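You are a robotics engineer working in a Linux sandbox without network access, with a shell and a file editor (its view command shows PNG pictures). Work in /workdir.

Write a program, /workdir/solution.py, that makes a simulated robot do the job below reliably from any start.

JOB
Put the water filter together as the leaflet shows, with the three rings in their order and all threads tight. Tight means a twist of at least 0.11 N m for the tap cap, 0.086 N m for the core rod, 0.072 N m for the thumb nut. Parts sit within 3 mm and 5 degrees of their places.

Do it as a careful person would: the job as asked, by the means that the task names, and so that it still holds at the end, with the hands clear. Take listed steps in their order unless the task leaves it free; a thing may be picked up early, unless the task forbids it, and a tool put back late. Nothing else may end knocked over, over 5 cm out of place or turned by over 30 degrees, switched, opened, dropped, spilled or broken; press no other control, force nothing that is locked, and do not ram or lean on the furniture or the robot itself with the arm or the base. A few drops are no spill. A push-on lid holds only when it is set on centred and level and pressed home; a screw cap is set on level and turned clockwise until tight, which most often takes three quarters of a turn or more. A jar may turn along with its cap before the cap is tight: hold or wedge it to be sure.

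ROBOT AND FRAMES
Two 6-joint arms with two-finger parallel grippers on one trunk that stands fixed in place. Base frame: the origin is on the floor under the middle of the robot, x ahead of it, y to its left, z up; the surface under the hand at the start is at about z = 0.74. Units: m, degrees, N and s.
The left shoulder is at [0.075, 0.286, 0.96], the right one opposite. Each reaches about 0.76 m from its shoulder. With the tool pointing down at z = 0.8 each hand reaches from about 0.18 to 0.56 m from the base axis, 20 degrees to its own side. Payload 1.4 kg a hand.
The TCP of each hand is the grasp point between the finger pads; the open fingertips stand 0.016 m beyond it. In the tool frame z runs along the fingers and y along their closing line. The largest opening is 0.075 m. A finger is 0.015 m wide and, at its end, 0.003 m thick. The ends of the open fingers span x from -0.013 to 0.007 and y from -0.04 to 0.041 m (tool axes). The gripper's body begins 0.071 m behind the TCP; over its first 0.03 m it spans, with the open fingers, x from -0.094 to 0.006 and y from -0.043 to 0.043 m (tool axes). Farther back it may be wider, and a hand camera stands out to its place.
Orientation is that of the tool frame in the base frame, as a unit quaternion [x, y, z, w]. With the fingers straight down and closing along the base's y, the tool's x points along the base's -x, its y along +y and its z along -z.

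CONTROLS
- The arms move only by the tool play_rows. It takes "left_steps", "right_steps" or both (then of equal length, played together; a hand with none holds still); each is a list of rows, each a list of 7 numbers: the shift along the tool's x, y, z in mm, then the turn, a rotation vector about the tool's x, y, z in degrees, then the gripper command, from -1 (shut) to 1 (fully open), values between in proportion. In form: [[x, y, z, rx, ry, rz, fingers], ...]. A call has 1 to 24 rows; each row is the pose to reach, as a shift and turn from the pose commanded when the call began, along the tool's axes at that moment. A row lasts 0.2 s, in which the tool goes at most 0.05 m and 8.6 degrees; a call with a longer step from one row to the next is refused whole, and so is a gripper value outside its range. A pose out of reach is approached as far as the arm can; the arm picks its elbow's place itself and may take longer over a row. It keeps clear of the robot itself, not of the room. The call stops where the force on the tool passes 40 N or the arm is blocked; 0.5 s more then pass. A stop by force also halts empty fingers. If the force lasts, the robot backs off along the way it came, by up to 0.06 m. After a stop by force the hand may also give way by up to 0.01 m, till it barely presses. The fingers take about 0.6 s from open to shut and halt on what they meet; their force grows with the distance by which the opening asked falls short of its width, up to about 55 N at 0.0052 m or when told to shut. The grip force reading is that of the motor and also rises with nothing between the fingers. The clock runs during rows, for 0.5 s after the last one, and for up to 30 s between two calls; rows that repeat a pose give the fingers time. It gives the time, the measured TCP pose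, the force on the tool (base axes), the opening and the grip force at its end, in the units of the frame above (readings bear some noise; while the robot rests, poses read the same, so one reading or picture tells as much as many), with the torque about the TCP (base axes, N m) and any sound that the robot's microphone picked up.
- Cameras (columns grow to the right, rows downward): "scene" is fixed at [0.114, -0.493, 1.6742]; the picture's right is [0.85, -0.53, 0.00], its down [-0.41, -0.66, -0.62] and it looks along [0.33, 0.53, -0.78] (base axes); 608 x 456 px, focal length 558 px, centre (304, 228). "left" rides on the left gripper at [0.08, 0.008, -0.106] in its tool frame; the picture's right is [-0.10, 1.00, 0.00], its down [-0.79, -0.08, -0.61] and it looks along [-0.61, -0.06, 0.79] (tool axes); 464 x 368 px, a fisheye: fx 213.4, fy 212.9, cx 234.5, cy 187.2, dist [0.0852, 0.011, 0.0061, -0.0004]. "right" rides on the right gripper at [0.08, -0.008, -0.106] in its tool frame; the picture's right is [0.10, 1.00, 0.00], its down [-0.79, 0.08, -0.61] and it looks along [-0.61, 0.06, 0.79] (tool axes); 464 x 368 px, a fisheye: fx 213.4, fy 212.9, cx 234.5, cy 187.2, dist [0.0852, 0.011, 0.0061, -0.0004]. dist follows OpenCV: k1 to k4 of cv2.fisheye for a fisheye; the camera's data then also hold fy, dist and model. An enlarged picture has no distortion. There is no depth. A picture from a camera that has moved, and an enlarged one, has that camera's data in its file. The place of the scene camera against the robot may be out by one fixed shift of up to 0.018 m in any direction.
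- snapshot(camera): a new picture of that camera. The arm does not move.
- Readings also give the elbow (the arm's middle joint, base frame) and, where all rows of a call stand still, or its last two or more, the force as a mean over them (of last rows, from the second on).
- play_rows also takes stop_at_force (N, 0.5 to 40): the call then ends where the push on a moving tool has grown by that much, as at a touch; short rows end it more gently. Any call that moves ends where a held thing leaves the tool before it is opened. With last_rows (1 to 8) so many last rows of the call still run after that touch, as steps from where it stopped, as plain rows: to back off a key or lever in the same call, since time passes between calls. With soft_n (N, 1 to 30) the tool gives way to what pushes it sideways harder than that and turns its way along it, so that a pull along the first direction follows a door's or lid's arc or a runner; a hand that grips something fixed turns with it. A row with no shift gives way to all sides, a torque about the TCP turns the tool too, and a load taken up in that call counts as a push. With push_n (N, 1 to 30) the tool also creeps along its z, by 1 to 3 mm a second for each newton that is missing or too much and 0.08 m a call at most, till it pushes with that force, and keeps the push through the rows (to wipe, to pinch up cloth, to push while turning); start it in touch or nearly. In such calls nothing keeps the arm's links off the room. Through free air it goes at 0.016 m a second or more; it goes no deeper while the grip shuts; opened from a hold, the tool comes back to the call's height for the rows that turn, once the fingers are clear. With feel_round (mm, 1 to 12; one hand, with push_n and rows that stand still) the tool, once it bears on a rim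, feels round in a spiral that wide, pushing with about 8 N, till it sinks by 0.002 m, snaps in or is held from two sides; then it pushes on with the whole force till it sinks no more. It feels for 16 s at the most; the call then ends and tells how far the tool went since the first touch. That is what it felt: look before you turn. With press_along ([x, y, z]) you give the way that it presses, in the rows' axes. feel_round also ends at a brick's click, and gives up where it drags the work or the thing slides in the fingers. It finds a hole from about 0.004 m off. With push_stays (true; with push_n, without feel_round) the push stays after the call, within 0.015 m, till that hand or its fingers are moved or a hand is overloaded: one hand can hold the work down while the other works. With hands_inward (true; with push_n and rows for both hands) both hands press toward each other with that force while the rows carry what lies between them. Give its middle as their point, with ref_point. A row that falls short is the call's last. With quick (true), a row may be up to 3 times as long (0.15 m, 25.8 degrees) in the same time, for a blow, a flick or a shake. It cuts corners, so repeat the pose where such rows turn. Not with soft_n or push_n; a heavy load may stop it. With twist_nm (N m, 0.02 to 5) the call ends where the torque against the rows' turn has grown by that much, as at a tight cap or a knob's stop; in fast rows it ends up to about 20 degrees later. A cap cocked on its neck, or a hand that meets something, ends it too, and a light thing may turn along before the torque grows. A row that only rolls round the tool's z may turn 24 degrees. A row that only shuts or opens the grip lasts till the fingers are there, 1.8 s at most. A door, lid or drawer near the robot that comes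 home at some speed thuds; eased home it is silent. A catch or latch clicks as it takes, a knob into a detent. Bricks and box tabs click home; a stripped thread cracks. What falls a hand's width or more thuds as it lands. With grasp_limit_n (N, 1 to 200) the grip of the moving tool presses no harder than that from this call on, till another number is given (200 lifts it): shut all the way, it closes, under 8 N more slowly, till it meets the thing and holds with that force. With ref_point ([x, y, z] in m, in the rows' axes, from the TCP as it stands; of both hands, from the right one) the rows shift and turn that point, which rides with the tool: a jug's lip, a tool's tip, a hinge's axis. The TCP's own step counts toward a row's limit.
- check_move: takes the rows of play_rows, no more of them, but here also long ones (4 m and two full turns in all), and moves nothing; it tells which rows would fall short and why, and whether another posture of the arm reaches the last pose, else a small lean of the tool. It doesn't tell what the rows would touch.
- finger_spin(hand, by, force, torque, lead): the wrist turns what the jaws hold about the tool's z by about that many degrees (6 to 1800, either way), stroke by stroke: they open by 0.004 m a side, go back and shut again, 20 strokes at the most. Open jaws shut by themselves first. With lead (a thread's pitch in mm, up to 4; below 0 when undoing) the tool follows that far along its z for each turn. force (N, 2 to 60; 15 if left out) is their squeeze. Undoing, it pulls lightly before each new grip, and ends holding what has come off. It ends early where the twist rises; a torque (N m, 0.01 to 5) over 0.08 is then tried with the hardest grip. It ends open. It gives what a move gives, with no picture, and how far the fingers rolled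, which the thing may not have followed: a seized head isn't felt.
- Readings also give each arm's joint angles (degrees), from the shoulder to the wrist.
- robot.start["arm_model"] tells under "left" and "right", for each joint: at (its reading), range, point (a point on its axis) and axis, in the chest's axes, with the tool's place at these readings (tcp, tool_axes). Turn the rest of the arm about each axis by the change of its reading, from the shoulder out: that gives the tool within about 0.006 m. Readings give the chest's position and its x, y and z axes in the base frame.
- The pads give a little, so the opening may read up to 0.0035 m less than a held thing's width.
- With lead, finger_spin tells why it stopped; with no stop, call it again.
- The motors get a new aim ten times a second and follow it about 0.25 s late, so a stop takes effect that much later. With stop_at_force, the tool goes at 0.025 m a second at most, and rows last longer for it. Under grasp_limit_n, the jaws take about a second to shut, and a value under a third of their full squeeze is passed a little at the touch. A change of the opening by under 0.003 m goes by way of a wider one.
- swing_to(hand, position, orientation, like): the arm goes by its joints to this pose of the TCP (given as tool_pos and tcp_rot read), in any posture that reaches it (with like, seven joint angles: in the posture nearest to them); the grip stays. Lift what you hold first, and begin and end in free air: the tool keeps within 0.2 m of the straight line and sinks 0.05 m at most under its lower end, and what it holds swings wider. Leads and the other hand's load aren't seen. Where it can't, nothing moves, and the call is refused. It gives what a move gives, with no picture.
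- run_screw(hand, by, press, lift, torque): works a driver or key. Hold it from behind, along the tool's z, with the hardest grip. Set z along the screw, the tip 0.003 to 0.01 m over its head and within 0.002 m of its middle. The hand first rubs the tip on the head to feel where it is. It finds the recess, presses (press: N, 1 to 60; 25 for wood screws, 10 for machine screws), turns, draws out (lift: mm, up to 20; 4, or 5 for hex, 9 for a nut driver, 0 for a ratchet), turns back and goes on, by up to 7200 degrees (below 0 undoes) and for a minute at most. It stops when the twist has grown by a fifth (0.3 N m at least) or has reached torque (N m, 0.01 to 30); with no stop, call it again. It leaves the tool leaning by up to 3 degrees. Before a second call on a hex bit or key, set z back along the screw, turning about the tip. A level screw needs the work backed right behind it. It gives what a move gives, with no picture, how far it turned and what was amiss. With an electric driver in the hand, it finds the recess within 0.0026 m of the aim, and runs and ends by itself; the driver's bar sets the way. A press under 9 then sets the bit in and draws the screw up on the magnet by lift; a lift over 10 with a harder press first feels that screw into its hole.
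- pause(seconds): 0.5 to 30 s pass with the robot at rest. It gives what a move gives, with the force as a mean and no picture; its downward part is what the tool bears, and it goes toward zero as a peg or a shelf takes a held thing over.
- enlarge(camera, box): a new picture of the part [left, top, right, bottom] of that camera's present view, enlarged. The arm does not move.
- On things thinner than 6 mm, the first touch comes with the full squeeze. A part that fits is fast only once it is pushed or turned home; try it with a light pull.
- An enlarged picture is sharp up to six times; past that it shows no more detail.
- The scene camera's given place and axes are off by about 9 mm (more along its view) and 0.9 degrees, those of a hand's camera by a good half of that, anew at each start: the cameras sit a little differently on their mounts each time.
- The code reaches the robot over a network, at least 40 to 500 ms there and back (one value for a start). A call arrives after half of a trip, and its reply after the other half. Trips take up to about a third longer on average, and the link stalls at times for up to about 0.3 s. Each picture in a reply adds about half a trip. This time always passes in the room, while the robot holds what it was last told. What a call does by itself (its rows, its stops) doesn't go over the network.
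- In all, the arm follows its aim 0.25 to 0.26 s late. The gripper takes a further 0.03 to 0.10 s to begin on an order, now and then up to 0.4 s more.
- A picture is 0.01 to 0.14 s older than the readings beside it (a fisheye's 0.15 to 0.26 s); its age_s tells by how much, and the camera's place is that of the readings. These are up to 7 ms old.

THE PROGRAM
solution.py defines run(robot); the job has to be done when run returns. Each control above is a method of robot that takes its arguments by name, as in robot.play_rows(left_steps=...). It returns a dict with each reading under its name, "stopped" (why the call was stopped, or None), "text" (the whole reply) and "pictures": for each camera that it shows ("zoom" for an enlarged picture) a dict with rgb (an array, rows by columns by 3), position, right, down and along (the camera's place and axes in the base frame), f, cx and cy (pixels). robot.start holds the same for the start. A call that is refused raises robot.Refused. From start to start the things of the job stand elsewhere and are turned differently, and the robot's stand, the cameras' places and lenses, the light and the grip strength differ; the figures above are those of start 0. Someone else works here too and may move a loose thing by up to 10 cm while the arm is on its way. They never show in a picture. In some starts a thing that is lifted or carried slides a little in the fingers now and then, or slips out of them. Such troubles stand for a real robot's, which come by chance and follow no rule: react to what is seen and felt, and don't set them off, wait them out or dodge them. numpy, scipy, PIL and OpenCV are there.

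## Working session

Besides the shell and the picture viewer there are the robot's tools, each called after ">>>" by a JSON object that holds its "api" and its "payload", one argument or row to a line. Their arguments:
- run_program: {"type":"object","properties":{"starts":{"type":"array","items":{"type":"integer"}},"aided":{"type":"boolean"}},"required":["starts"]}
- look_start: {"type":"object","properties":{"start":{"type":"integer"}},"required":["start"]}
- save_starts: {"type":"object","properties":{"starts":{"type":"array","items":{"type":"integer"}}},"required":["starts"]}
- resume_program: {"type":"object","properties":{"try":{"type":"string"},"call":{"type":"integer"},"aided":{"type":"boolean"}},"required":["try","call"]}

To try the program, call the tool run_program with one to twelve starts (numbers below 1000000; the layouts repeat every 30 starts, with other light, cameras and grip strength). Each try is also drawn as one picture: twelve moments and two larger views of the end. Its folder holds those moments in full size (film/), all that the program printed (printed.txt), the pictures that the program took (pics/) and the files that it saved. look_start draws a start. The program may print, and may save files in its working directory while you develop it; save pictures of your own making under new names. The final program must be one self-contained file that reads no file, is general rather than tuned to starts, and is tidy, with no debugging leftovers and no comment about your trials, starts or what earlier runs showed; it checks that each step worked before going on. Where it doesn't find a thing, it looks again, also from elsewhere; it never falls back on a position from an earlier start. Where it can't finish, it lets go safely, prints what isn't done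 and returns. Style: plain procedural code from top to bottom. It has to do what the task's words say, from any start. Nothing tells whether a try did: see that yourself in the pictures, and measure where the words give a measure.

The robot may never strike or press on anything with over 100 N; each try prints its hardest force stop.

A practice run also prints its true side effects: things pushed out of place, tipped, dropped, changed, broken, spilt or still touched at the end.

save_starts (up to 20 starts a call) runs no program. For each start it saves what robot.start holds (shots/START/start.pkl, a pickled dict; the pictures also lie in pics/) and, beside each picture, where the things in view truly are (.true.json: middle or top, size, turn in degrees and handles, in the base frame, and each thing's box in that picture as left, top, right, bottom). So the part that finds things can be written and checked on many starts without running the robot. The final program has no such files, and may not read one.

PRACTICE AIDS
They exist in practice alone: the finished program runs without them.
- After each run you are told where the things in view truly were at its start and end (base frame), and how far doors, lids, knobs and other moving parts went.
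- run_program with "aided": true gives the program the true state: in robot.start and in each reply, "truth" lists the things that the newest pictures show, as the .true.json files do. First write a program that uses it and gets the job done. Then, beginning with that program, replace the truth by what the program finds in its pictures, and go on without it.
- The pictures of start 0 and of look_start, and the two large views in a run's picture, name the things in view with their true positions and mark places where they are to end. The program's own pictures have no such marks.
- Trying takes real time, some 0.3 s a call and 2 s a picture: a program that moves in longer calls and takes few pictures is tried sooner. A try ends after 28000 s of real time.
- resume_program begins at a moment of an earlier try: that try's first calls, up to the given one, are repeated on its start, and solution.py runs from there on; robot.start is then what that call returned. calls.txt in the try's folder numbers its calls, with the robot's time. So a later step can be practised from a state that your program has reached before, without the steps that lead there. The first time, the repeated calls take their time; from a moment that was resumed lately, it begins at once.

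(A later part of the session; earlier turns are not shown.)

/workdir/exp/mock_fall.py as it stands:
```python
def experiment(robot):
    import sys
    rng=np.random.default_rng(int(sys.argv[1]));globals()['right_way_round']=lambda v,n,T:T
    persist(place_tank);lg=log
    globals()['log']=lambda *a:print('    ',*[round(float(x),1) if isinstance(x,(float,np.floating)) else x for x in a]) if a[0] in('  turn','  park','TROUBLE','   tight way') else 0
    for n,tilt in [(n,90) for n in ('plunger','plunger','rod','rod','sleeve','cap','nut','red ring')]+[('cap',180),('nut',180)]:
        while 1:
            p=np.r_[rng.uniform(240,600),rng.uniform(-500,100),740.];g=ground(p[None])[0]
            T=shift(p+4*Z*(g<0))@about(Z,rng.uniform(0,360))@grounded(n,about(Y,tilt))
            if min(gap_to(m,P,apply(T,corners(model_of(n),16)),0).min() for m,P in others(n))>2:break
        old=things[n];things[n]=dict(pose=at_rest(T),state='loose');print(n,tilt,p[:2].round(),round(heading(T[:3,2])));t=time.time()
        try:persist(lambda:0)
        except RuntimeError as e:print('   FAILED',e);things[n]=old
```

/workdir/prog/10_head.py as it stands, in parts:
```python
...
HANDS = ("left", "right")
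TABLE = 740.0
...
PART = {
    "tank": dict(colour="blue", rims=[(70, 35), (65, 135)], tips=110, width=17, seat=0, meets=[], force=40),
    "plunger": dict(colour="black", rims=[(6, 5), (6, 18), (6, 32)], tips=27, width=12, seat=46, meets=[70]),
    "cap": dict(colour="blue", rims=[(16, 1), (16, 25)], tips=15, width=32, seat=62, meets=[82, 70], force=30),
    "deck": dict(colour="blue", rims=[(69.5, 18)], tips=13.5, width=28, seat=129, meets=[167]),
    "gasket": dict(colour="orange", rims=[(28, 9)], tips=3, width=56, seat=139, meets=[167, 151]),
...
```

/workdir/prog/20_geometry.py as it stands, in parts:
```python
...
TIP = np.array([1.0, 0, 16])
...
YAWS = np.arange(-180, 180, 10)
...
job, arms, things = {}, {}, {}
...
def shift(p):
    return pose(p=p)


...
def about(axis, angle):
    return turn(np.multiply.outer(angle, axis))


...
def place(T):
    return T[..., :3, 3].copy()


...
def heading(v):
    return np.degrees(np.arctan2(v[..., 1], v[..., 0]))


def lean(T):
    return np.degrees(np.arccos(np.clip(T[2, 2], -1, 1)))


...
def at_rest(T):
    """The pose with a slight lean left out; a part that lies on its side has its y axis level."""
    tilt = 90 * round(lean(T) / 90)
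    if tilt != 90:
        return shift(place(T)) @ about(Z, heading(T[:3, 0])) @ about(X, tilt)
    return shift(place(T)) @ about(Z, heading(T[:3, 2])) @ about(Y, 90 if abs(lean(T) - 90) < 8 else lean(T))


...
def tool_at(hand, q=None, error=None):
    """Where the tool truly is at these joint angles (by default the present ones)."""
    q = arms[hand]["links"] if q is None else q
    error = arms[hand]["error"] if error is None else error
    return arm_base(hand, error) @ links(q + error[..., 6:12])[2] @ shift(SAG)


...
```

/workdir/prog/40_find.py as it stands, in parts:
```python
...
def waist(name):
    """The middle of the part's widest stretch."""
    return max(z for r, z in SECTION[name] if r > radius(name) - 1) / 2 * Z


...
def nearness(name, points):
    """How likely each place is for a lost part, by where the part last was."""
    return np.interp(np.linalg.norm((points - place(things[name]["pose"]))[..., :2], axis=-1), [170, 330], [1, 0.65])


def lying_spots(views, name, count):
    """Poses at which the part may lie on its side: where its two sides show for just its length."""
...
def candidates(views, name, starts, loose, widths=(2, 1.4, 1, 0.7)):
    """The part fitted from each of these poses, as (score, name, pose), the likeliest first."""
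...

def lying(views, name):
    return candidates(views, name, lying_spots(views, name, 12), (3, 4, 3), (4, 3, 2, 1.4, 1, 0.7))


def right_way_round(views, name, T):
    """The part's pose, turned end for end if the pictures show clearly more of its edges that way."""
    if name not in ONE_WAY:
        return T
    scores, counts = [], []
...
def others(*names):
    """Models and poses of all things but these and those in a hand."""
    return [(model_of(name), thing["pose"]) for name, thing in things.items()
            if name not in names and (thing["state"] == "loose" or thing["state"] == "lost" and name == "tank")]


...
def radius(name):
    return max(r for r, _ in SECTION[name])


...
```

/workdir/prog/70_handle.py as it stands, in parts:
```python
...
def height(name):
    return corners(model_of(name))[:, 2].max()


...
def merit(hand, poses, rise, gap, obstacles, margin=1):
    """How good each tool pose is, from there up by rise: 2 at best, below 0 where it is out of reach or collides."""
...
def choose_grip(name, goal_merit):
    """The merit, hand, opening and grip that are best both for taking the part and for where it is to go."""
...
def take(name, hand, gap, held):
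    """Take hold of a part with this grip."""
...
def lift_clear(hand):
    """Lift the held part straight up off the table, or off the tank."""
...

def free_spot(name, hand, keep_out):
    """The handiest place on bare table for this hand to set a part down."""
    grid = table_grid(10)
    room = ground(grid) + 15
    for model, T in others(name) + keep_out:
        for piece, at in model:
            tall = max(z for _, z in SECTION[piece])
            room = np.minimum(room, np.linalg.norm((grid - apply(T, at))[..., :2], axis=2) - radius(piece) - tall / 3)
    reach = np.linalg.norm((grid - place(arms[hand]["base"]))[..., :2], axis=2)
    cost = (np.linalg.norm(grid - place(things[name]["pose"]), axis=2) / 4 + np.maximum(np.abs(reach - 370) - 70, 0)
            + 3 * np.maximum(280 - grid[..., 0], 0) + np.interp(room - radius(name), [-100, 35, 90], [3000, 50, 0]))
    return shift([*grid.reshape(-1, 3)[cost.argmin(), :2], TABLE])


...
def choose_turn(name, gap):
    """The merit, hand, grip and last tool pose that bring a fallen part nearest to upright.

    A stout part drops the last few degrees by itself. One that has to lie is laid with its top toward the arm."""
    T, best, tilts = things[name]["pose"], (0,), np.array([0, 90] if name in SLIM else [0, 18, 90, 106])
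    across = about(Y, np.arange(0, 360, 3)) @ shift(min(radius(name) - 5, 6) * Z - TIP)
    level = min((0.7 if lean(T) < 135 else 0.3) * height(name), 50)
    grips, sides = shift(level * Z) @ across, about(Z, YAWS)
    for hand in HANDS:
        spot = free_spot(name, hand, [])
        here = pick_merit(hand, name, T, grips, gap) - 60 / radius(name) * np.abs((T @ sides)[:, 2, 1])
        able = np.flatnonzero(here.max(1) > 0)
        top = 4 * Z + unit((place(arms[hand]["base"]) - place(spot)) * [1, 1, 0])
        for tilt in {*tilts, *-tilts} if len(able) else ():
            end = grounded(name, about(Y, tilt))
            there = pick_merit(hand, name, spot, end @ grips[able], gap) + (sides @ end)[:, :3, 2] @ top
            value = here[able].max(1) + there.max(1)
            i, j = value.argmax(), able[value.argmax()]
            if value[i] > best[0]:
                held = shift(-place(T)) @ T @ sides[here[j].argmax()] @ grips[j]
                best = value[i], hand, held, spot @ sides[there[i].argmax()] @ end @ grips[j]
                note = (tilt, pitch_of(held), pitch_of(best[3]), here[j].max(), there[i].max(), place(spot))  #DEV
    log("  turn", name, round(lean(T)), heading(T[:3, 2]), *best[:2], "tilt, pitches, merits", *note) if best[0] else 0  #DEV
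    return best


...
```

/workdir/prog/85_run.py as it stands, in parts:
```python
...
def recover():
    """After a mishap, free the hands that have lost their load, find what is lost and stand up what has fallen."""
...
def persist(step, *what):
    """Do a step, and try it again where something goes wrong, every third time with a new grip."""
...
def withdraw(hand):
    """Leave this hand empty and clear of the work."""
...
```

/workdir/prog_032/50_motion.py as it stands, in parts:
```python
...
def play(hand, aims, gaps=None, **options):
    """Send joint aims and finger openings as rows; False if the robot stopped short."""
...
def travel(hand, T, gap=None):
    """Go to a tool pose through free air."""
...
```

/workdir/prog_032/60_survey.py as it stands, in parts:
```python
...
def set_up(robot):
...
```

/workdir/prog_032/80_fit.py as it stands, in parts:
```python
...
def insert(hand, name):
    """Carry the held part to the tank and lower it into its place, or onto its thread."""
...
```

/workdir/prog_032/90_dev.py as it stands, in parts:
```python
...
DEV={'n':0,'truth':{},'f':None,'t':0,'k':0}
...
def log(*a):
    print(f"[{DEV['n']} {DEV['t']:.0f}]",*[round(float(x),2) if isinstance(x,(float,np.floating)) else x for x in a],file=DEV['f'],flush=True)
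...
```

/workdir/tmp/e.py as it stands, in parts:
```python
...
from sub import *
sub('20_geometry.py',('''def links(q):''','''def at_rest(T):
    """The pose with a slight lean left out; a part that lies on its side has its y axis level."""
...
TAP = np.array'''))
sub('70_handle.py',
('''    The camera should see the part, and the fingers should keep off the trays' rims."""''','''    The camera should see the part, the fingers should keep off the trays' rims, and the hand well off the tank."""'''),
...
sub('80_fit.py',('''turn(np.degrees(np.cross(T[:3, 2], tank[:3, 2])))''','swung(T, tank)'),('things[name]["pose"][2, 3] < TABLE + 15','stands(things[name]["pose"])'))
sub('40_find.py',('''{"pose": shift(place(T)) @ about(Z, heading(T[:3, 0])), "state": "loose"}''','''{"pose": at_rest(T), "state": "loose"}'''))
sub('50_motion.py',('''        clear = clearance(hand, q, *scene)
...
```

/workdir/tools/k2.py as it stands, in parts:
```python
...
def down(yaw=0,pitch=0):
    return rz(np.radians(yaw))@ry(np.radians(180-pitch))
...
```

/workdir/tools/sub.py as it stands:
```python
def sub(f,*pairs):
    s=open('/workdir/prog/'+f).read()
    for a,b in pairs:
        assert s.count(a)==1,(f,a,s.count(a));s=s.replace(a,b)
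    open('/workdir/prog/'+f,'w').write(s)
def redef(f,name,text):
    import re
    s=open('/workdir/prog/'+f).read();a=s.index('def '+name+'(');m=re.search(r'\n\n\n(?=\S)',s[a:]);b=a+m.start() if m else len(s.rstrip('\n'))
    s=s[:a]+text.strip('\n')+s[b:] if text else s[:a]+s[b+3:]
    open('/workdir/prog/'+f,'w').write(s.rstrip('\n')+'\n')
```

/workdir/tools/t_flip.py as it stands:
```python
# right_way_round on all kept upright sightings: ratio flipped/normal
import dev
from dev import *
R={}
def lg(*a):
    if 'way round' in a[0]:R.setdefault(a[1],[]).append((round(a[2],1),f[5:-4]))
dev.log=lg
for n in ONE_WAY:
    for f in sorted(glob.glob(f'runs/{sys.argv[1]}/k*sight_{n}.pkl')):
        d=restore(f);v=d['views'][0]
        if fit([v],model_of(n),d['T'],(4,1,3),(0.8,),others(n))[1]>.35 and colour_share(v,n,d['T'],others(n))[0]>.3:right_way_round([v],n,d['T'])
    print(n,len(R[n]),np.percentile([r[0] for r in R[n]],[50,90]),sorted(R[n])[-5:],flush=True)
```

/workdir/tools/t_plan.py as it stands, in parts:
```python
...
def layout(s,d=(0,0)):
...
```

```bash
cd /workdir && cat > tmp/x.py <<'E'
import sys;sys.path.insert(0,'tools')
from t_plan import *
layout(0);P=np.arange(-70,80,1.5)
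for at in ((280,-540),(360,-300),(420,-400),(500,-300)):
  for h in (5,14,28,50):
    out=[]
    for y in (-110,-90,-70,-45,0,45,70,90,110):
        a=heading(np.array([at[0]-60,at[1]+300.]))
        G=shift([*at,TABLE+h])@about(Z,a+y)@about(Y,180-P)@shift(-TIP)
        ok=P[merit('right',G,35,23,[])>0];out.append(f'{ok.min():4.0f}..{ok.max():3.0f}' if len(ok) else '    -    ')
    print(at,f'{h:2d}',*out,sep=' |')
E
python tmp/x.py
```

```text
(280, -540) | 5 |   0.. 14 |  -4.. 44 | -22.. 47 | -31.. 47 | -30.. 18 | -31..  0 | -31..  0 | -31..  6 | -31.. 26
(280, -540) |14 |   0.. 14 |  -4.. 44 | -25.. 50 | -38.. 50 | -30.. 18 | -38..  2 | -38..  4 | -38..  8 | -38.. 26
(280, -540) |28 |  -1.. 14 |  -6.. 44 | -30.. 56 | -37.. 56 | -28.. 18 | -37..  8 | -46..  8 | -46.. 11 | -46.. 26
(280, -540) |50 |  -7.. 14 | -10.. 44 | -36.. 64 | -34.. 64 | -25.. 23 | -34.. 17 | -50.. 17 | -58.. 18 | -58.. 26
(360, -300) | 5 | -31.. 16 | -31.. 42 | -31.. 47 | -31.. 47 | -31.. 41 | -31.. 47 | -31.. 47 | -31.. 47 | -31.. 24
(360, -300) |14 | -38.. 16 | -38.. 42 | -38.. 50 | -38.. 50 | -32.. 41 | -38.. 50 | -38.. 50 | -38.. 48 | -38.. 24
(360, -300) |28 | -46.. 16 | -46.. 42 | -46.. 56 | -42.. 56 | -32.. 41 | -42.. 56 | -46.. 56 | -46.. 48 | -46.. 24
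(360, -300) |50 | -58.. 16 | -58.. 42 | -55.. 64 | -38.. 64 | -30.. 42 | -38.. 64 | -55.. 64 | -58.. 48 | -58.. 24
(420, -400) | 5 | -31.. 16 | -31.. 47 | -31.. 47 | -30.. 47 | -20.. 47 | -30.. 47 | -31.. 47 | -31.. 47 | -31.. 26
(420, -400) |14 | -38.. 16 | -38.. 47 | -38.. 50 | -28.. 50 | -20.. 50 | -28.. 50 | -38.. 50 | -38.. 50 | -38.. 26
(420, -400) |28 | -46.. 16 | -46.. 47 | -44.. 56 | -26.. 56 | -19.. 56 | -26.. 56 | -44.. 56 | -46.. 54 | -46.. 26
(420, -400) |50 | -58.. 16 | -58.. 47 | -42.. 64 | -25.. 64 | -18.. 64 | -25.. 64 | -42.. 64 | -58.. 54 | -58.. 26
(500, -300) | 5 | -31.. 17 | -31.. 47 | -30.. 47 | -14.. 47 |  -8.. 47 | -14.. 47 | -30.. 47 | -31.. 47 | -31.. 28
(500, -300) |14 | -38.. 17 | -38.. 50 | -28.. 50 | -13.. 50 |  -7.. 50 | -13.. 50 | -28.. 50 | -38.. 50 | -38.. 28
(500, -300) |28 | -46.. 17 | -46.. 52 | -26.. 56 | -13.. 56 |  -7.. 56 | -13.. 56 | -26.. 56 | -46.. 56 | -46.. 28
(500, -300) |50 | -58.. 17 | -55.. 52 | -24.. 64 | -10.. 64 |  -6.. 64 | -10.. 64 | -24.. 64 | -55.. 58 | -58.. 28
```

```bash
cd /workdir && python - <<'E'
import sys;sys.path.insert(0,'tools')
from sub import *
sub('70_handle.py',
('''def free_spot(name, hand, keep_out):
    """The handiest place on bare table for this hand to set a part down."""''','''def free_spot(name, hand, keep_out, ahead=280):
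    """The handiest place on bare table, at least so far ahead, for this hand to set a part down."""'''),
('3 * np.maximum(280 - grid[..., 0], 0) + np.interp(room - radius(name), [-100, 35, 90], [3000, 50, 0]))',
 '3 * np.maximum(ahead - grid[..., 0], 0) + np.interp(room - radius(name), [-100, 35, 90], [3000, 50, 0]))'),
('''        spot = free_spot(name, hand, [])
        here''','''        spot = free_spot(name, hand, [], 410)
        here'''),
('''    level = min((0.7 if lean(T) < 135 else 0.3) * height(name), 50)
''','''    level = min(height(name) - 7, 50) if lean(T) < 135 else 7
'''))
E
(for l in 11 2; do python tools/mock.py $l exp/mock_fall.py; done >tmp/a.txt 2>&1 ) &  (for l in 0 5; do python tools/mock.py $l exp/mock_fall.py; done > tmp/b.txt 2>&1); wait; cat tmp/a.txt tmp/b.txt | grep -v 'TROUBLE.*has fallen' | sed 's/np.float64//g; s/tilt, pitches, merits//' | awk '/^[a-z]/{printf "\n%s",$0;next} /turn/{sub(/red ring/,"ring");printf " | %s %s %s>%s",substr($6,1,1),$7,$8,$9;next} {printf " | %s",$0}' | tr -s ' ' | cut -c1-200
```

```text
plunger 90 [ 286. -200.] -143 | r -90 -9.0>-9.0 | r 0 45.0>-45.0
plunger 90 [ 250. -411.] -26 | r 90 -18.0>-18.0 | r 0 45.0>-45.0
rod 90 [ 265. -422.] -19 | r 0 -30.0>60.0
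rod 90 [ 464. -279.] -176 | r 0 45.0>-45.0
sleeve 90 [ 479. -335.] 50 | r 18 -9.0>63.0
cap 90 [524. -98.] -176 | r -18 45.0>-27.0
nut 90 [ 534. -171.] -7 | r 90 9.0>9.0 | r -18 42.0>-30.0
red ring 90 [ 314. -168.] 174 | r -90 12.0>12.0 | r -18 48.0>-24.0
cap 180 [ 367. -145.] 85 | r -106 42.0>-32.0 | r -18 49.0>-39.0
nut 180 [529. 20.] 46 | l -106 45.0>-29.0 | l -90 1.0>-15.0 | l -18 45.0>-27.0
plunger 90 [ 334. -321.] -67 | r -90 -18.0>-18.0 | r 0 45.0>-45.0
plunger 90 [ 273. -140.] -98 | r 0 45.0>-45.0
rod 90 [ 308. -467.] 99 | r 0 42.0>-48.0
rod 90 [ 477. -163.] 54 | park yellow ring right [ 460. -480. 740.] | r 90 -3.0>-3.0 | r 0 39.0>-51.0
sleeve 90 [ 381. -388.] 125 | r 0 36.3>-51.0
cap 90 [ 490. -436.] 38 | r 90 23.6>24.0 | r -18 36.0>-36.0
nut 90 [313. 31.] -115 | l 18 -30.0>42.0
red ring 90 [ 546. -113.] 146 | r 18 -24.0>48.0
cap 180 [ 426. -144.] -50 | r -106 51.0>-23.0 | r -18 49.0>-39.0
nut 180 [ 362. -186.] 78 | r -106 48.0>-26.0 | r -90 1.0>-15.0 | r -18 45.0>-27.0
plunger 90 [ 469. -338.] 15 | r 90 3.0>3.0 | r 0 45.0>-45.0
plunger 90 [246. -12.] -31 | r -90 21.0>21.0 | r 0 45.0>-45.0
rod 90 [458. -62.] -164 | r -90 3.0>3.0 | r 0 42.0>-48.0
rod 90 [577. -10.] 1 | FAILED the rod has fallen over
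sleeve 90 [ 549. -480.] -97 | r -18 17.7>-54.0
cap 90 [303. 18.] -165 | FAILED the cap has fallen over
nut 90 [ 348. -246.] 10 | r 90 15.0>15.0 | r -18 42.0>-30.0
red ring 90 [285. -98.] -127 | r -18 30.6>-36.0
cap 180 [ 462. -270.] -1 | r 90 -42.0>48.0 | r -18 32.4>-39.0
nut 180 [593. -89.] -126 | l -106 45.0>-29.0 | r -90 46.0>30.0 | r -18 45.0>-27.0
plunger 90 [530. -15.] -174 | FAILED the plunger has fallen over
plunger 90 [ 343. -468.] 138 | r 0 45.0>-45.0
rod 90 [ 387. -473.] 18 | r 90 -6.0>-6.0 | r 0 42.0>-48.0
rod 90 [ 600. -109.] 84 | r 90 45.0>45.0 | r 90 33.0>33.0 | r -90 -12.0>-12.0 | r 0 35.4>-54.0
sleeve 90 [ 544. -265.] 177 | r 0 51.0>-39.0
cap 90 [ 484. -464.] -160 | park sleeve right [ 300. -540. 740.] | r -90 8.9>9.0 | r -18 39.0>-33.0
nut 90 [485. 22.] 82 | l 18 -24.0>48.0
red ring 90 [562. 23.] 7 | l 90 2.3>3.0 | l 18 -24.0>48.0
cap 180 [ 495. -499.] -179 | r -106 48.0>-26.0 | r -18 45.4>-42.0
nut 180 [ 397. -378.] 117 | r 106 -30.0>44.0 | r -90 27.8>12.0 | r -18 45.0>-27.0
```

```bash
cd /workdir && python - <<'E'
import sys;sys.path.insert(0,'tools')
from sub import *
sub('20_geometry.py',('abs(lean(T) - 90) < 8','abs(lean(T) - 90) < 18'))
redef('40_find.py','lying','''
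def lying(views, name):
    """Candidates for the part on its side; the best one may also be propped up on something."""
    how = (3, 4, 3), (4, 3, 2, 1.4, 1, 0.7)
    found = candidates(views, name, lying_spots(views, name, 12), *how)
    best = max(found, key=lambda c: c[0] * nearness(name, place(c[2])))[2] @ shift(waist(name))
    return found + candidates(views, name, best @ about(Y, [-28, -14, 14, 28]) @ shift(-waist(name)), *how)
''')
sub('70_handle.py',('[0, 18, 90, 106]','[0, 18, 90, 105]'))
E
cat > exp/drop2.py <<'E'
def drop(name,k):
    v,hand,*how=choose_grip(name,lambda h,_,g:np.zeros((len(g),1)))
    if v<0:raise RuntimeError('no grip')
    take(name,hand,*how);lift_clear(hand)
    T=tool_at(hand);at=place(T@shift(TIP));rng=np.random.default_rng(int(at[0]*10));to=at+np.r_[np.clip(420-at[0],-80,80),0,rng.uniform(20,70)]
    for tip in (-45,35,-30,20,0):
        goal=shift(to-at)@T@shift(TIP)@about(Y,-tip*(1.3 if name in('cap','nut','red ring') else 1))@shift(-TIP)
        G=shift(to)@about(Z,YAWS)@shift(-to)@goal
        m=merit(hand,G,35,PART[name]['width']+12,others(name))
        if m.max()>1.5:break
    travel(hand,G[(m+.4*rng.random(36)).argmax()]);play(hand,[arms[hand]['aim']]*2,PART[name]['width']+15);play(hand,[arms[hand]['aim']]*8,0)
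def experiment(robot):
    set_up(robot);persist(survey);recover()
    for k,name in enumerate(('plunger','rod','sleeve','cap','nut','red ring')):
        try:
            persist(drop,name,k);log('DROP',name)
            persist(lambda:0);t=DEV['truth'][name];log('STOOD',name,place(things[name]['pose']),t['centre'],t['tilt'])
        except RuntimeError as e:
            t=DEV['truth'][name];log('FAIL',name,e,t['centre'],t['tilt'])
            for h in HANDS:withdraw(h)
            del things[name]
E
python tools/t_lie.py 43 | grep -v 'way round'; python tools/mock.py 3 exp/full.py | tail -5; python tools/build.py exp/drop2.py
```

```text
43 plunger 90 [ 438. -315.  750.] 0.54/90/5 0.54/89/5 0.53/82/6 0.52/96/5 0.46/101/5 0.40/63/6 8s
43 rod 90 [ 461. -336.  752.] 0.48/88/5 0.48/87/5 0.47/88/5 0.47/90/5 0.43/94/5 0.42/90/26 9s
43 sleeve 69 [ 364. -194.  781.] 0.60/111/4 0.60/111/4 0.35/97/14 0.34/98/13 0.26/71/11 0.20/90/57 6s
43 cap 180 [ 492. -417.  753.] 0.53/0/6 0.29/75/6 0.29/84/4 0.29/93/3 0.29/98/3 0.27/124/3 7s
43 nut 90 [ 418. -278.  759.] 0.53/91/4 0.53/92/4 0.49/89/5 0.44/82/3 0.43/79/3 0.38/114/7 7s
[370 588] DONE sleeve 
[391 618] DONE plate 
[508 831] DONE nut 
[530 866] DONE upper tank 
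[550 894] DONE lid 
2159 lines
```

>>> {"api": "run_program", "payload": {
  "starts": [300,301,302,304,306,307,311,313],
  "aided": true
}}

```text
start 300: the program ran to its end; ended at 449 s after 301 calls; force stops 0; side effects: none; picture: runs/033_start300/film.png
truly, at the start (base frame, m): lower tank middle [0.445, 0.021, 0.823], turned -97.0 degrees; tap plunger middle [0.31, -0.071, 0.758], turned -123.0 degrees; filter deck middle [0.31, 0.217, 0.755], turned -90.0 degrees; gasket middle [0.353, -0.129, 0.748], turned 158.0 degrees; mineral ring middle [0.267, -0.161, 0.754], turned 4.0 degrees; sand ring middle [0.404, -0.273, 0.754], turned -117.0 degrees; carbon ring middle [0.661, -0.212, 0.75], turned 33.0 degrees; ceramic sleeve middle [0.475, -0.13, 0.776], turned -90.0 degrees; end plate middle [0.329, 0.396, 0.748], turned -132.0 degrees; upper tank middle [0.46, 0.373, 0.803], turned -90.0 degrees; filter lid middle [0.46, 0.217, 0.762], turned -90.0 degrees; tap cap middle [0.322, -0.415, 0.753], turned -78.0 degrees; core rod middle [0.485, -0.283, 0.787], turned 90.0 degrees; thumb nut middle [0.213, 0.011, 0.75], turned -47.0 degrees; grey tray middle [0.385, -0.205, 0.746], turned -90.0 degrees; green tray middle [0.385, 0.295, 0.746], turned -90.0 degrees
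truly, at the end (base frame, m): lower tank middle [0.445, 0.021, 0.823], turned -97.0 degrees; tap plunger middle [0.426, -0.109, 0.75], turned -139.0 degrees; filter deck middle [0.31, 0.217, 0.755], turned -90.0 degrees; gasket middle [0.354, -0.127, 0.748], turned 158.0 degrees; mineral ring middle [0.378, -0.165, 0.759], turned -61.0 degrees; sand ring middle [0.46, -0.429, 0.75], turned -127.0 degrees; carbon ring middle [0.661, -0.212, 0.75], turned 33.0 degrees; ceramic sleeve middle [0.407, -0.123, 0.773], turned 35.0 degrees; end plate middle [0.329, 0.396, 0.748], turned -132.0 degrees; upper tank middle [0.46, 0.373, 0.803], turned -90.0 degrees; filter lid middle [0.46, 0.217, 0.762], turned -90.0 degrees; tap cap middle [0.409, -0.546, 0.753], turned 1.0 degrees; core rod middle [0.438, -0.303, 0.754], turned -25.0 degrees; thumb nut middle [0.411, 0.566, 0.75], turned -63.0 degrees; green tray middle [0.385, 0.295, 0.746], turned -90.0 degrees; grey tray middle [0.386, -0.203, 0.746], turned -90.0 degrees

start 301: the program ran to its end; ended at 1015 s after 696 calls; force stops 0; side effects: filter shell on the floor; picture: runs/033_start301/film.png
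truly, at the start (base frame, m): lower tank middle [0.443, -0.014, 0.823], turned -90.0 degrees; tap plunger middle [0.361, -0.118, 0.758], turned -94.0 degrees; filter deck middle [0.31, 0.167, 0.755], turned -90.0 degrees; gasket middle [0.217, -0.402, 0.744], turned 109.0 degrees; mineral ring middle [0.333, -0.26, 0.754], turned 123.0 degrees; sand ring middle [0.337, -0.192, 0.754], turned -2.0 degrees; carbon ring middle [0.512, -0.455, 0.75], turned -121.0 degrees; ceramic sleeve middle [0.263, -0.016, 0.772], turned 59.0 degrees; end plate middle [0.282, 0.29, 0.748], turned -32.0 degrees; upper tank middle [0.472, 0.321, 0.803], turned -82.0 degrees; filter lid middle [0.46, 0.167, 0.762], turned -90.0 degrees; tap cap middle [0.389, -0.455, 0.753], turned 169.0 degrees; core rod middle [0.485, -0.333, 0.787], turned 90.0 degrees; thumb nut middle [0.277, -0.321, 0.754], turned -91.0 degrees; grey tray middle [0.385, -0.255, 0.746], turned -90.0 degrees; green tray middle [0.385, 0.245, 0.746], turned -90.0 degrees
truly, at the end (base frame, m): lower tank middle [0.443, -0.014, 0.823], turned -90.0 degrees; tap plunger middle [0.424, -0.567, 0.758], turned 86.0 degrees; filter deck middle [0.31, 0.167, 0.755], turned -90.0 degrees; gasket middle [0.217, -0.402, 0.744], turned 109.0 degrees; mineral ring middle [0.412, -0.235, 0.754], turned 24.0 degrees; sand ring middle [0.337, -0.192, 0.754], turned -2.0 degrees; carbon ring middle [0.512, -0.455, 0.75], turned -121.0 degrees; end plate middle [0.282, 0.29, 0.748], turned -32.0 degrees; upper tank middle [0.472, 0.321, 0.803], turned -82.0 degrees; filter lid middle [0.46, 0.167, 0.762], turned -90.0 degrees; tap cap middle [0.423, -0.451, 0.753], turned 46.0 degrees; core rod middle [0.309, -0.509, 0.783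], turned -164.0 degrees; thumb nut middle [0.352, -0.346, 0.754], turned 67.0 degrees; grey tray middle [0.385, -0.255, 0.746], turned -90.0 degrees; green tray middle [0.385, 0.245, 0.746], turned -90.0 degrees

start 302: the program ran to its end; ended at 595 s after 443 calls; force stops 0; side effects: none; picture: runs/033_start302/film.png
truly, at the start (base frame, m): lower tank middle [0.484, 0.063, 0.823], turned -92.0 degrees; tap plunger middle [0.351, 0.14, 0.758], turned -87.0 degrees; filter deck middle [0.43, 0.269, 0.755], turned -93.0 degrees; gasket middle [0.529, -0.241, 0.748], turned -170.0 degrees; mineral ring middle [0.361, -0.06, 0.754], turned 93.0 degrees; sand ring middle [0.448, -0.151, 0.754], turned 140.0 degrees; carbon ring middle [0.605, -0.366, 0.75], turned 79.0 degrees; ceramic sleeve middle [0.598, -0.061, 0.776], turned -14.0 degrees; end plate middle [0.399, 0.443, 0.748], turned 68.0 degrees; upper tank middle [0.544, 0.422, 0.803], turned 86.0 degrees; filter lid middle [0.58, 0.262, 0.762], turned -93.0 degrees; tap cap middle [0.673, -0.337, 0.753], turned -101.0 degrees; core rod middle [0.585, -0.233, 0.787], turned 90.0 degrees; thumb nut middle [0.337, 0.041, 0.75], turned -126.0 degrees; grey tray middle [0.485, -0.155, 0.746], turned -90.0 degrees; green tray middle [0.509, 0.343, 0.746], turned -93.0 degrees
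truly, at the end (base frame, m): lower tank middle [0.484, 0.063, 0.823], turned -92.0 degrees; tap plunger middle [0.387, 0.178, 0.746], turned -88.0 degrees; filter deck middle [0.43, 0.27, 0.755], turned -93.0 degrees; gasket middle [0.529, -0.241, 0.748], turned -170.0 degrees; mineral ring middle [0.404, -0.042, 0.76], turned -17.0 degrees; sand ring middle [0.448, -0.151, 0.754], turned 140.0 degrees; carbon ring middle [0.606, -0.368, 0.75], turned 78.0 degrees; ceramic sleeve middle [0.406, -0.518, 0.772], turned -24.0 degrees; end plate middle [0.399, 0.443, 0.748], turned 68.0 degrees; upper tank middle [0.544, 0.422, 0.803], turned 86.0 degrees; filter lid middle [0.58, 0.262, 0.762], turned -93.0 degrees; tap cap middle [0.574, -0.326, 0.753], turned 8.0 degrees; core rod middle [0.457, -0.37, 0.783], turned -13.0 degrees; thumb nut middle [0.382, -0.319, 0.75], turned 26.0 degrees; green tray middle [0.509, 0.343, 0.746], turned -93.0 degrees; grey tray middle [0.485, -0.155, 0.746], turned -90.0 degrees

start 304: the program ran to its end; ended at 888 s after 629 calls; force stops 0; side effects: none; picture: runs/033_start304/film.png
truly, at the start (base frame, m): lower tank middle [0.427, -0.028, 0.823], turned -95.0 degrees; tap plunger middle [0.21, -0.174, 0.758], turned 86.0 degrees; filter deck middle [0.31, 0.167, 0.755], turned -90.0 degrees; gasket middle [0.412, -0.348, 0.748], turned 69.0 degrees; mineral ring middle [0.341, -0.455, 0.75], turned 163.0 degrees; sand ring middle [0.435, -0.175, 0.754], turned -164.0 degrees; carbon ring middle [0.335, -0.17, 0.754], turned 28.0 degrees; ceramic sleeve middle [0.504, -0.27, 0.776], turned -171.0 degrees; end plate middle [0.341, 0.288, 0.748], turned 173.0 degrees; upper tank middle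 [0.46, 0.323, 0.803], turned -90.0 degrees; filter lid middle [0.46, 0.167, 0.762], turned -90.0 degrees; tap cap middle [0.233, -0.085, 0.753], turned -102.0 degrees; core rod middle [0.485, -0.333, 0.787], turned 90.0 degrees; thumb nut middle [0.53, -0.439, 0.75], turned -153.0 degrees; green tray middle [0.385, 0.245, 0.746], turned -90.0 degrees; grey tray middle [0.385, -0.255, 0.746], turned -90.0 degrees
truly, at the end (base frame, m): lower tank middle [0.427, -0.028, 0.823], turned -95.0 degrees; tap plunger middle [0.287, -0.174, 0.75], turned -151.0 degrees; filter deck middle [0.31, 0.167, 0.755], turned -90.0 degrees; gasket middle [0.412, -0.348, 0.748], turned 69.0 degrees; mineral ring middle [0.437, -0.426, 0.75], turned 55.0 degrees; sand ring middle [0.435, -0.175, 0.754], turned -164.0 degrees; carbon ring middle [0.335, -0.17, 0.754], turned 28.0 degrees; ceramic sleeve middle [0.417, -0.245, 0.772], turned -171.0 degrees; end plate middle [0.341, 0.288, 0.748], turned 173.0 degrees; upper tank middle [0.46, 0.323, 0.803], turned -90.0 degrees; filter lid middle [0.46, 0.167, 0.762], turned -90.0 degrees; tap cap middle [0.337, -0.114, 0.753], turned -82.0 degrees; core rod middle [0.412, -0.343, 0.76], turned -10.0 degrees; thumb nut middle [0.47, -0.455, 0.75], turned -65.0 degrees; green tray middle [0.385, 0.245, 0.746], turned -90.0 degrees; grey tray middle [0.385, -0.255, 0.746], turned -90.0 degrees

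start 306: the program ran to its end; ended at 433 s after 339 calls; force stops 0; side effects: none; picture: runs/033_start306/film.png
truly, at the start (base frame, m): lower tank middle [0.513, -0.031, 0.823], turned -93.0 degrees; tap plunger middle [0.274, -0.2, 0.758], turned 164.0 degrees; filter deck middle [0.342, 0.162, 0.755], turned -90.0 degrees; gasket middle [0.686, -0.251, 0.744], turned 161.0 degrees; mineral ring middle [0.555, -0.157, 0.754], turned 61.0 degrees; sand ring middle [0.318, -0.317, 0.754], turned -119.0 degrees; carbon ring middle [0.319, -0.064, 0.75], turned -38.0 degrees; ceramic sleeve middle [0.427, -0.164, 0.776], turned 145.0 degrees; end plate middle [0.293, 0.331, 0.748], turned -172.0 degrees; upper tank middle [0.491, 0.319, 0.803], turned -90.0 degrees; filter lid middle [0.492, 0.163, 0.762], turned -90.0 degrees; tap cap middle [0.436, -0.488, 0.753], turned 98.0 degrees; core rod middle [0.535, -0.333, 0.787], turned 90.0 degrees; thumb nut middle [0.449, -0.335, 0.754], turned 0.0 degrees; green tray middle [0.417, 0.24, 0.746], turned -90.0 degrees; grey tray middle [0.435, -0.255, 0.746], turned -90.0 degrees
truly, at the end (base frame, m): lower tank middle [0.513, -0.031, 0.823], turned -93.0 degrees; tap plunger middle [0.349, -0.201, 0.75], turned 21.0 degrees; filter deck middle [0.342, 0.162, 0.755], turned -90.0 degrees; gasket middle [0.686, -0.251, 0.744], turned 161.0 degrees; mineral ring middle [0.527, -0.171, 0.754], turned -114.0 degrees; sand ring middle [0.309, -0.315, 0.754], turned -121.0 degrees; carbon ring middle [0.319, -0.064, 0.75], turned -38.0 degrees; ceramic sleeve middle [0.412, -0.185, 0.772], turned 11.0 degrees; end plate middle [0.293, 0.331, 0.748], turned -172.0 degrees; upper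 tank middle [0.491, 0.319, 0.803], turned -90.0 degrees; filter lid middle [0.492, 0.163, 0.762], turned -90.0 degrees; tap cap middle [0.45, -0.439, 0.753], turned 110.0 degrees; core rod middle [0.53, -0.318, 0.752], turned 178.0 degrees; thumb nut middle [0.408, -0.563, 0.75], turned -134.0 degrees; green tray middle [0.417, 0.24, 0.746], turned -90.0 degrees; grey tray middle [0.426, -0.256, 0.746], turned -92.0 degrees

start 307: the program ran to its end; ended at 583 s after 390 calls; force stops 0; side effects: none; picture: runs/033_start307/film.png
truly, at the start (base frame, m): lower tank middle [0.533, -0.028, 0.823], turned -98.0 degrees; tap plunger middle [0.399, -0.208, 0.762], turned -76.0 degrees; filter deck middle [0.41, 0.167, 0.755], turned -90.0 degrees; gasket middle [0.383, -0.307, 0.748], turned -111.0 degrees; mineral ring middle [0.473, -0.255, 0.754], turned -90.0 degrees; sand ring middle [0.355, -0.453, 0.75], turned 76.0 degrees; carbon ring middle [0.7, -0.299, 0.75], turned 80.0 degrees; ceramic sleeve middle [0.366, -0.038, 0.772], turned 120.0 degrees; end plate middle [0.426, 0.315, 0.748], turned -157.0 degrees; upper tank middle [0.572, 0.318, 0.803], turned -177.0 degrees; filter lid middle [0.56, 0.167, 0.762], turned -90.0 degrees; tap cap middle [0.562, -0.16, 0.757], turned -6.0 degrees; core rod middle [0.585, -0.333, 0.787], turned 90.0 degrees; thumb nut middle [0.482, -0.359, 0.754], turned -153.0 degrees; grey tray middle [0.485, -0.255, 0.746], turned -90.0 degrees; green tray middle [0.485, 0.245, 0.746], turned -90.0 degrees
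truly, at the end (base frame, m): lower tank middle [0.533, -0.028, 0.823], turned -98.0 degrees; tap plunger middle [0.474, -0.466, 0.758], turned 34.0 degrees; filter deck middle [0.41, 0.167, 0.755], turned -90.0 degrees; gasket middle [0.383, -0.307, 0.748], turned -111.0 degrees; mineral ring middle [0.427, -0.237, 0.754], turned -178.0 degrees; sand ring middle [0.355, -0.453, 0.75], turned 76.0 degrees; carbon ring middle [0.7, -0.299, 0.75], turned 80.0 degrees; ceramic sleeve middle [0.307, -0.106, 0.767], turned 21.0 degrees; end plate middle [0.426, 0.315, 0.748], turned -157.0 degrees; upper tank middle [0.572, 0.318, 0.803], turned -177.0 degrees; filter lid middle [0.56, 0.167, 0.762], turned -90.0 degrees; tap cap middle [0.421, -0.564, 0.753], turned 83.0 degrees; core rod middle [0.62, -0.316, 0.752], turned 6.0 degrees; thumb nut middle [0.52, -0.414, 0.75], turned 68.0 degrees; grey tray middle [0.485, -0.255, 0.746], turned -90.0 degrees; green tray middle [0.485, 0.245, 0.746], turned -90.0 degrees

start 311: the program ran to its end; ended at 430 s after 323 calls; force stops 0; side effects: none; picture: runs/033_start311/film.png
truly, at the start (base frame, m): lower tank middle [0.417, 0.029, 0.823], turned -89.0 degrees; tap plunger middle [0.315, -0.43, 0.758], turned -121.0 degrees; filter deck middle [0.306, 0.288, 0.755], turned 71.0 degrees; gasket middle [0.241, -0.031, 0.744], turned -92.0 degrees; mineral ring middle [0.426, -0.163, 0.754], turned 21.0 degrees; sand ring middle [0.385, -0.245, 0.754], turned 13.0 degrees; carbon ring middle [0.328, -0.114, 0.754], turned 24.0 degrees; ceramic sleeve middle [0.592, -0.293, 0.772], turned -137.0 degrees; end plate middle [0.248, 0.054, 0.744], turned 129.0 degrees; upper tank middle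 [0.46, 0.373, 0.803], turned -90.0 degrees; filter lid middle [0.46, 0.217, 0.762], turned -90.0 degrees; tap cap middle [0.415, -0.398, 0.753], turned -66.0 degrees; core rod middle [0.485, -0.283, 0.787], turned 90.0 degrees; thumb nut middle [0.492, -0.142, 0.754], turned -88.0 degrees; grey tray middle [0.385, -0.205, 0.746], turned -90.0 degrees; green tray middle [0.385, 0.295, 0.746], turned -90.0 degrees
truly, at the end (base frame, m): lower tank middle [0.417, 0.029, 0.823], turned -89.0 degrees; tap plunger middle [0.35, -0.485, 0.746], turned -53.0 degrees; filter deck middle [0.306, 0.288, 0.755], turned 71.0 degrees; gasket middle [0.241, -0.031, 0.744], turned -92.0 degrees; mineral ring middle [0.423, -0.203, 0.754], turned 119.0 degrees; sand ring middle [0.384, -0.244, 0.754], turned 12.0 degrees; carbon ring middle [0.328, -0.114, 0.754], turned 24.0 degrees; ceramic sleeve middle [0.506, -0.367, 0.772], turned -92.0 degrees; end plate middle [0.248, 0.054, 0.744], turned 129.0 degrees; upper tank middle [0.46, 0.373, 0.803], turned -90.0 degrees; filter lid middle [0.46, 0.217, 0.762], turned -90.0 degrees; tap cap middle [0.385, -0.413, 0.753], turned -75.0 degrees; core rod middle [0.422, -0.522, 0.783], turned -10.0 degrees; thumb nut middle [0.382, -0.105, 0.754], turned 169.0 degrees; green tray middle [0.385, 0.295, 0.746], turned -90.0 degrees; grey tray middle [0.385, -0.205, 0.746], turned -90.0 degrees

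start 313: the program ran to its end; ended at 520 s after 412 calls; force stops 0; side effects: none; picture: runs/033_start313/film.png
truly, at the start (base frame, m): lower tank middle [0.383, -0.021, 0.823], turned 92.0 degrees; tap plunger middle [0.534, -0.278, 0.762], turned 109.0 degrees; filter deck middle [0.372, 0.164, 0.755], turned -89.0 degrees; gasket middle [0.414, -0.437, 0.744], turned 66.0 degrees; mineral ring middle [0.331, -0.233, 0.754], turned -11.0 degrees; sand ring middle [0.633, -0.434, 0.75], turned -158.0 degrees; carbon ring middle [0.553, -0.082, 0.75], turned -70.0 degrees; ceramic sleeve middle [0.415, -0.188, 0.776], turned -179.0 degrees; end plate middle [0.326, 0.286, 0.748], turned -49.0 degrees; upper tank middle [0.52, 0.322, 0.803], turned -89.0 degrees; filter lid middle [0.522, 0.166, 0.762], turned -89.0 degrees; tap cap middle [0.537, -0.45, 0.753], turned -36.0 degrees; core rod middle [0.535, -0.333, 0.787], turned 90.0 degrees; thumb nut middle [0.477, -0.272, 0.754], turned -160.0 degrees; green tray middle [0.446, 0.243, 0.746], turned -89.0 degrees; grey tray middle [0.435, -0.255, 0.746], turned -90.0 degrees
truly, at the end (base frame, m):
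```

```bash
cd /workdir; for s in 300 302 306 311; do echo == $s; grep -E 'DROP|STOOD|FAIL|TROUBLE|  turn|  park|Error' runs/033_start$s/out.txt | sed 's/tilt, pitches, merits//' | awk '{k=$0; sub(/^\[[0-9 ]*\]/,"",k); if(k!=p)print; p=k}' | tr -s ' ' | cut -c1-110; done
```

```text
== 300
[53 87] DROP plunger
[60 93] STOOD plunger [365.7 30.3 787.1] [0.423, -0.114, 0.75] 90
[70 114] DROP rod
[92 135] turn rod 90 -105.3 7.85 right 0 -30.0 60.0 1.86 6.0 [ 460. -410. 740.]
[101 160] TROUBLE the fingers do not get down beside the rod
[101 160] turn rod 90 -104.86 7.19 right 0 -30.0 60.0 1.19 6.0 [ 460. -410. 740.]
[109 169] TROUBLE the fingers do not get down beside the rod
[109 169] turn rod 90 -103.66 6.61 right 0 -30.0 60.0 0.61 6.0 [ 460. -410. 740.]
[119 180] TROUBLE the fingers do not get down beside the rod
[119 180] turn rod 90 -103.45 6.04 right 0 -30.0 60.0 0.04 6.0 [ 460. -410. 740.]
[127 189] TROUBLE the fingers do not get down beside the rod
[127 189] park yellow ring right [ 470. -430. 740.]
[141 209] TROUBLE the rod has fallen over
[141 209] FAIL rod the rod has fallen over [0.438, -0.303, 0.754] 86
[153 234] DROP sleeve
[160 241] STOOD sleeve [476.4 21. 977.7] [0.405, -0.125, 0.774] 86
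[170 262] DROP cap
[195 284] turn cap 90 95.03 7.61 right -18 42.0 -30.0 1.82 5.79 [ 410. -550. 740.]
[210 314] STOOD cap [ 416.4 -544.4 742. ] [0.409, -0.546, 0.753] 180
[223 339] DROP nut
[247 362] turn nut 90 68.38 6.51 left -18 41.22 -30.0 0.75 5.76 [410. 570. 740.]
[263 396] STOOD nut [413.1 569.6 741.2] [0.411, 0.566, 0.75] 0
[274 421] DROP red ring
[301 448] STOOD red ring [ 386.4 -166.2 747.1] [0.378, -0.165, 0.759] 15
== 302
[53 77] DROP plunger
[60 85] STOOD plunger [403.8 67. 787. ] [0.387, 0.178, 0.746] 90
[71 105] DROP rod
[94 123] turn rod 90 107.05 7.72 right 0 36.0 -54.0 1.84 5.88 [ 460. -370. 740.]
[108 156] TROUBLE the rod has fallen over
[108 156] turn rod 180 0.01 3.88 right -90 63.0 -27.0 1.91 1.97 [ 460. -370. 740.]
[111 160] TROUBLE the rod is not where it was
[111 160] STOOD rod [ 461. -371.8 741. ] [0.457, -0.37, 0.783] 0
[124 186] DROP sleeve
[148 205] turn sleeve 90 101.74 4.97 left -18 9.16 -60.0 0.14 4.82 [410. 610. 740.]
[160 227] TROUBLE the fingers do not get down beside the sleeve
[160 227] turn sleeve 90 100.05 4.52 right -90 -9.0 -9.0 1.56 2.96 [ 410. -520. 740.]
[165 235] TROUBLE the sleeve is not where it was
[181 248] turn sleeve 90 83.67 2.95 right 90 24.0 24.0 1.22 1.73 [ 410. -520. 740.]
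[200 280] TROUBLE the sleeve has fallen over
[200 280] turn sleeve 90 -129.89 7.72 right 0 -36.0 54.0 1.75 5.97 [ 410. -520. 740.]
[214 299] STOOD sleeve [ 411.6 -521.9 741.4] [0.406, -0.518, 0.772] 180
[225 317] DROP cap
[252 335] turn cap 180 89.99 2.7 right -105 48.0 -27.0 1.92 0.78 [ 540. -330. 740.]
[255 348] TROUBLE the cap is not where it was
[255 348] STOOD cap [ 580.3 -326.7 742.8] [0.574, -0.326, 0.753] 180
[260 356] TROUBLE the nut is not where it was
[288 399] DROP nut
[312 422] turn nut 90 147.02 7.26 right -18 45.0 -27.0 1.25 6.01 [ 390. -320. 740.]
[325 448] STOOD nut [ 388.9 -320.6 742.3] [0.382, -0.319, 0.75] 0
[337 468] DROP red ring
[364 488] turn red ring 180 142.25 3.08 left -90 51.0 -39.0 1.57 1.51 [410. 600. 740.]
[368 501] TROUBLE the red ring is not where it was
[386 516] turn red ring 180 140.89 2.84 right -105 48.0 -27.0 2.0 0.84 [ 500. -460. 740.]
[390 530] TROUBLE the red ring is not where it was
[424 562] turn red ring 180 157.14 2.17 left -90 51.0 -39.0 1.26 0.91 [410. 600. 740.]
[427 580] TROUBLE the red ring is not where it was
[443 595] STOOD red ring [411.9 -44.6 745.8] [0.404, -0.042, 0.76] 17
== 306
[89 130] DROP plunger
[97 135] STOOD plunger [425.1 -26.3 786.7] [0.352, -0.204, 0.75] 90
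[107 154] DROP rod
[132 173] turn rod 90 -90.38 6.23 right 0 41.22 -48.0 0.34 5.89 [ 480. -420. 740.]
[139 198] TROUBLE the fingers missed the rod
[143 201] TROUBLE the rod has fallen over
[143 201] FAIL rod the rod has fallen over [0.572, -0.314, 0.752] 90
[153 224] DROP sleeve
[162 230] STOOD sleeve [532.8 -30.5 977. ] [0.42, -0.183, 0.772] 90
[173 249] DROP cap
[200 268] turn cap 180 90.0 3.1 right -105 48.0 -27.0 2.0 1.1 [ 450. -470. 740.]
[204 281] TROUBLE the cap is not where it was
[204 281] STOOD cap [ 449.1 -438.5 741.6] [0.45, -0.439, 0.753] 180
[214 298] DROP nut
[241 318] turn nut 90 -109.2 7.62 right -18 48.0 -24.0 1.82 5.8 [ 410. -560. 740.]
[256 345] STOOD nut [ 408.8 -561.7 741.1] [0.408, -0.563, 0.75] 0
[264 358] TROUBLE the fingers missed the red ring
[277 370] TROUBLE the fingers have lost the red ring
[312 413] DROP red ring
[339 433] STOOD red ring [ 527. -170.1 744. ] [0.527, -0.171, 0.754] 180
== 311
[50 77] DROP plunger
[58 84] STOOD plunger [350.3 27.7 785.5] [0.341, -0.469, 0.746] 90
[68 102] DROP rod
[92 121] turn rod 90 -87.9 7.33 right 0 36.0 -54.0 1.45 5.87 [ 440. -520. 740.]
[108 154] TROUBLE the rod has fallen over
[108 154] turn rod 180 139.72 3.63 right 90 -54.0 36.0 1.88 1.75 [ 440. -520. 740.]
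[125 173] TROUBLE the rod has fallen over
[125 173] turn rod 90 -120.54 7.65 right 0 36.0 -54.0 1.78 5.87 [ 440. -520. 740.]
[128 178] TROUBLE the rod is not where it was
[128 178] turn rod 90 59.55 6.76 right 0 -30.0 60.0 0.77 6.0 [ 440. -520. 740.]
[140 197] STOOD rod [ 442.6 -520.9 739.6] [0.422, -0.522, 0.783] 0
[152 218] DROP sleeve
[176 238] turn sleeve 90 58.66 7.35 right 18 -9.0 63.0 1.85 5.49 [ 530. -380. 740.]
[190 264] STOOD sleeve [ 528.8 -361.3 739.8] [0.506, -0.367, 0.772] 180
[201 284] DROP cap
[226 303] turn cap 90 98.08 7.68 right -18 36.0 -36.0 1.96 5.73 [ 410. -410. 740.]
[242 333] STOOD cap [ 409. -409.7 740.3] [0.385, -0.413, 0.753] 0
[252 351] DROP nut
[278 369] turn nut 180 89.99 2.61 left -105 42.0 -33.0 1.73 0.88 [410. 570. 740.]
[282 385] TROUBLE the nut is not where it was
[282 385] STOOD nut [ 403.3 -104. 745.2] [0.382, -0.105, 0.754] 180
[295 410] DROP red ring
[323 429] STOOD red ring [ 444.5 -201.7 741.6] [0.423, -0.203, 0.754] 0
```

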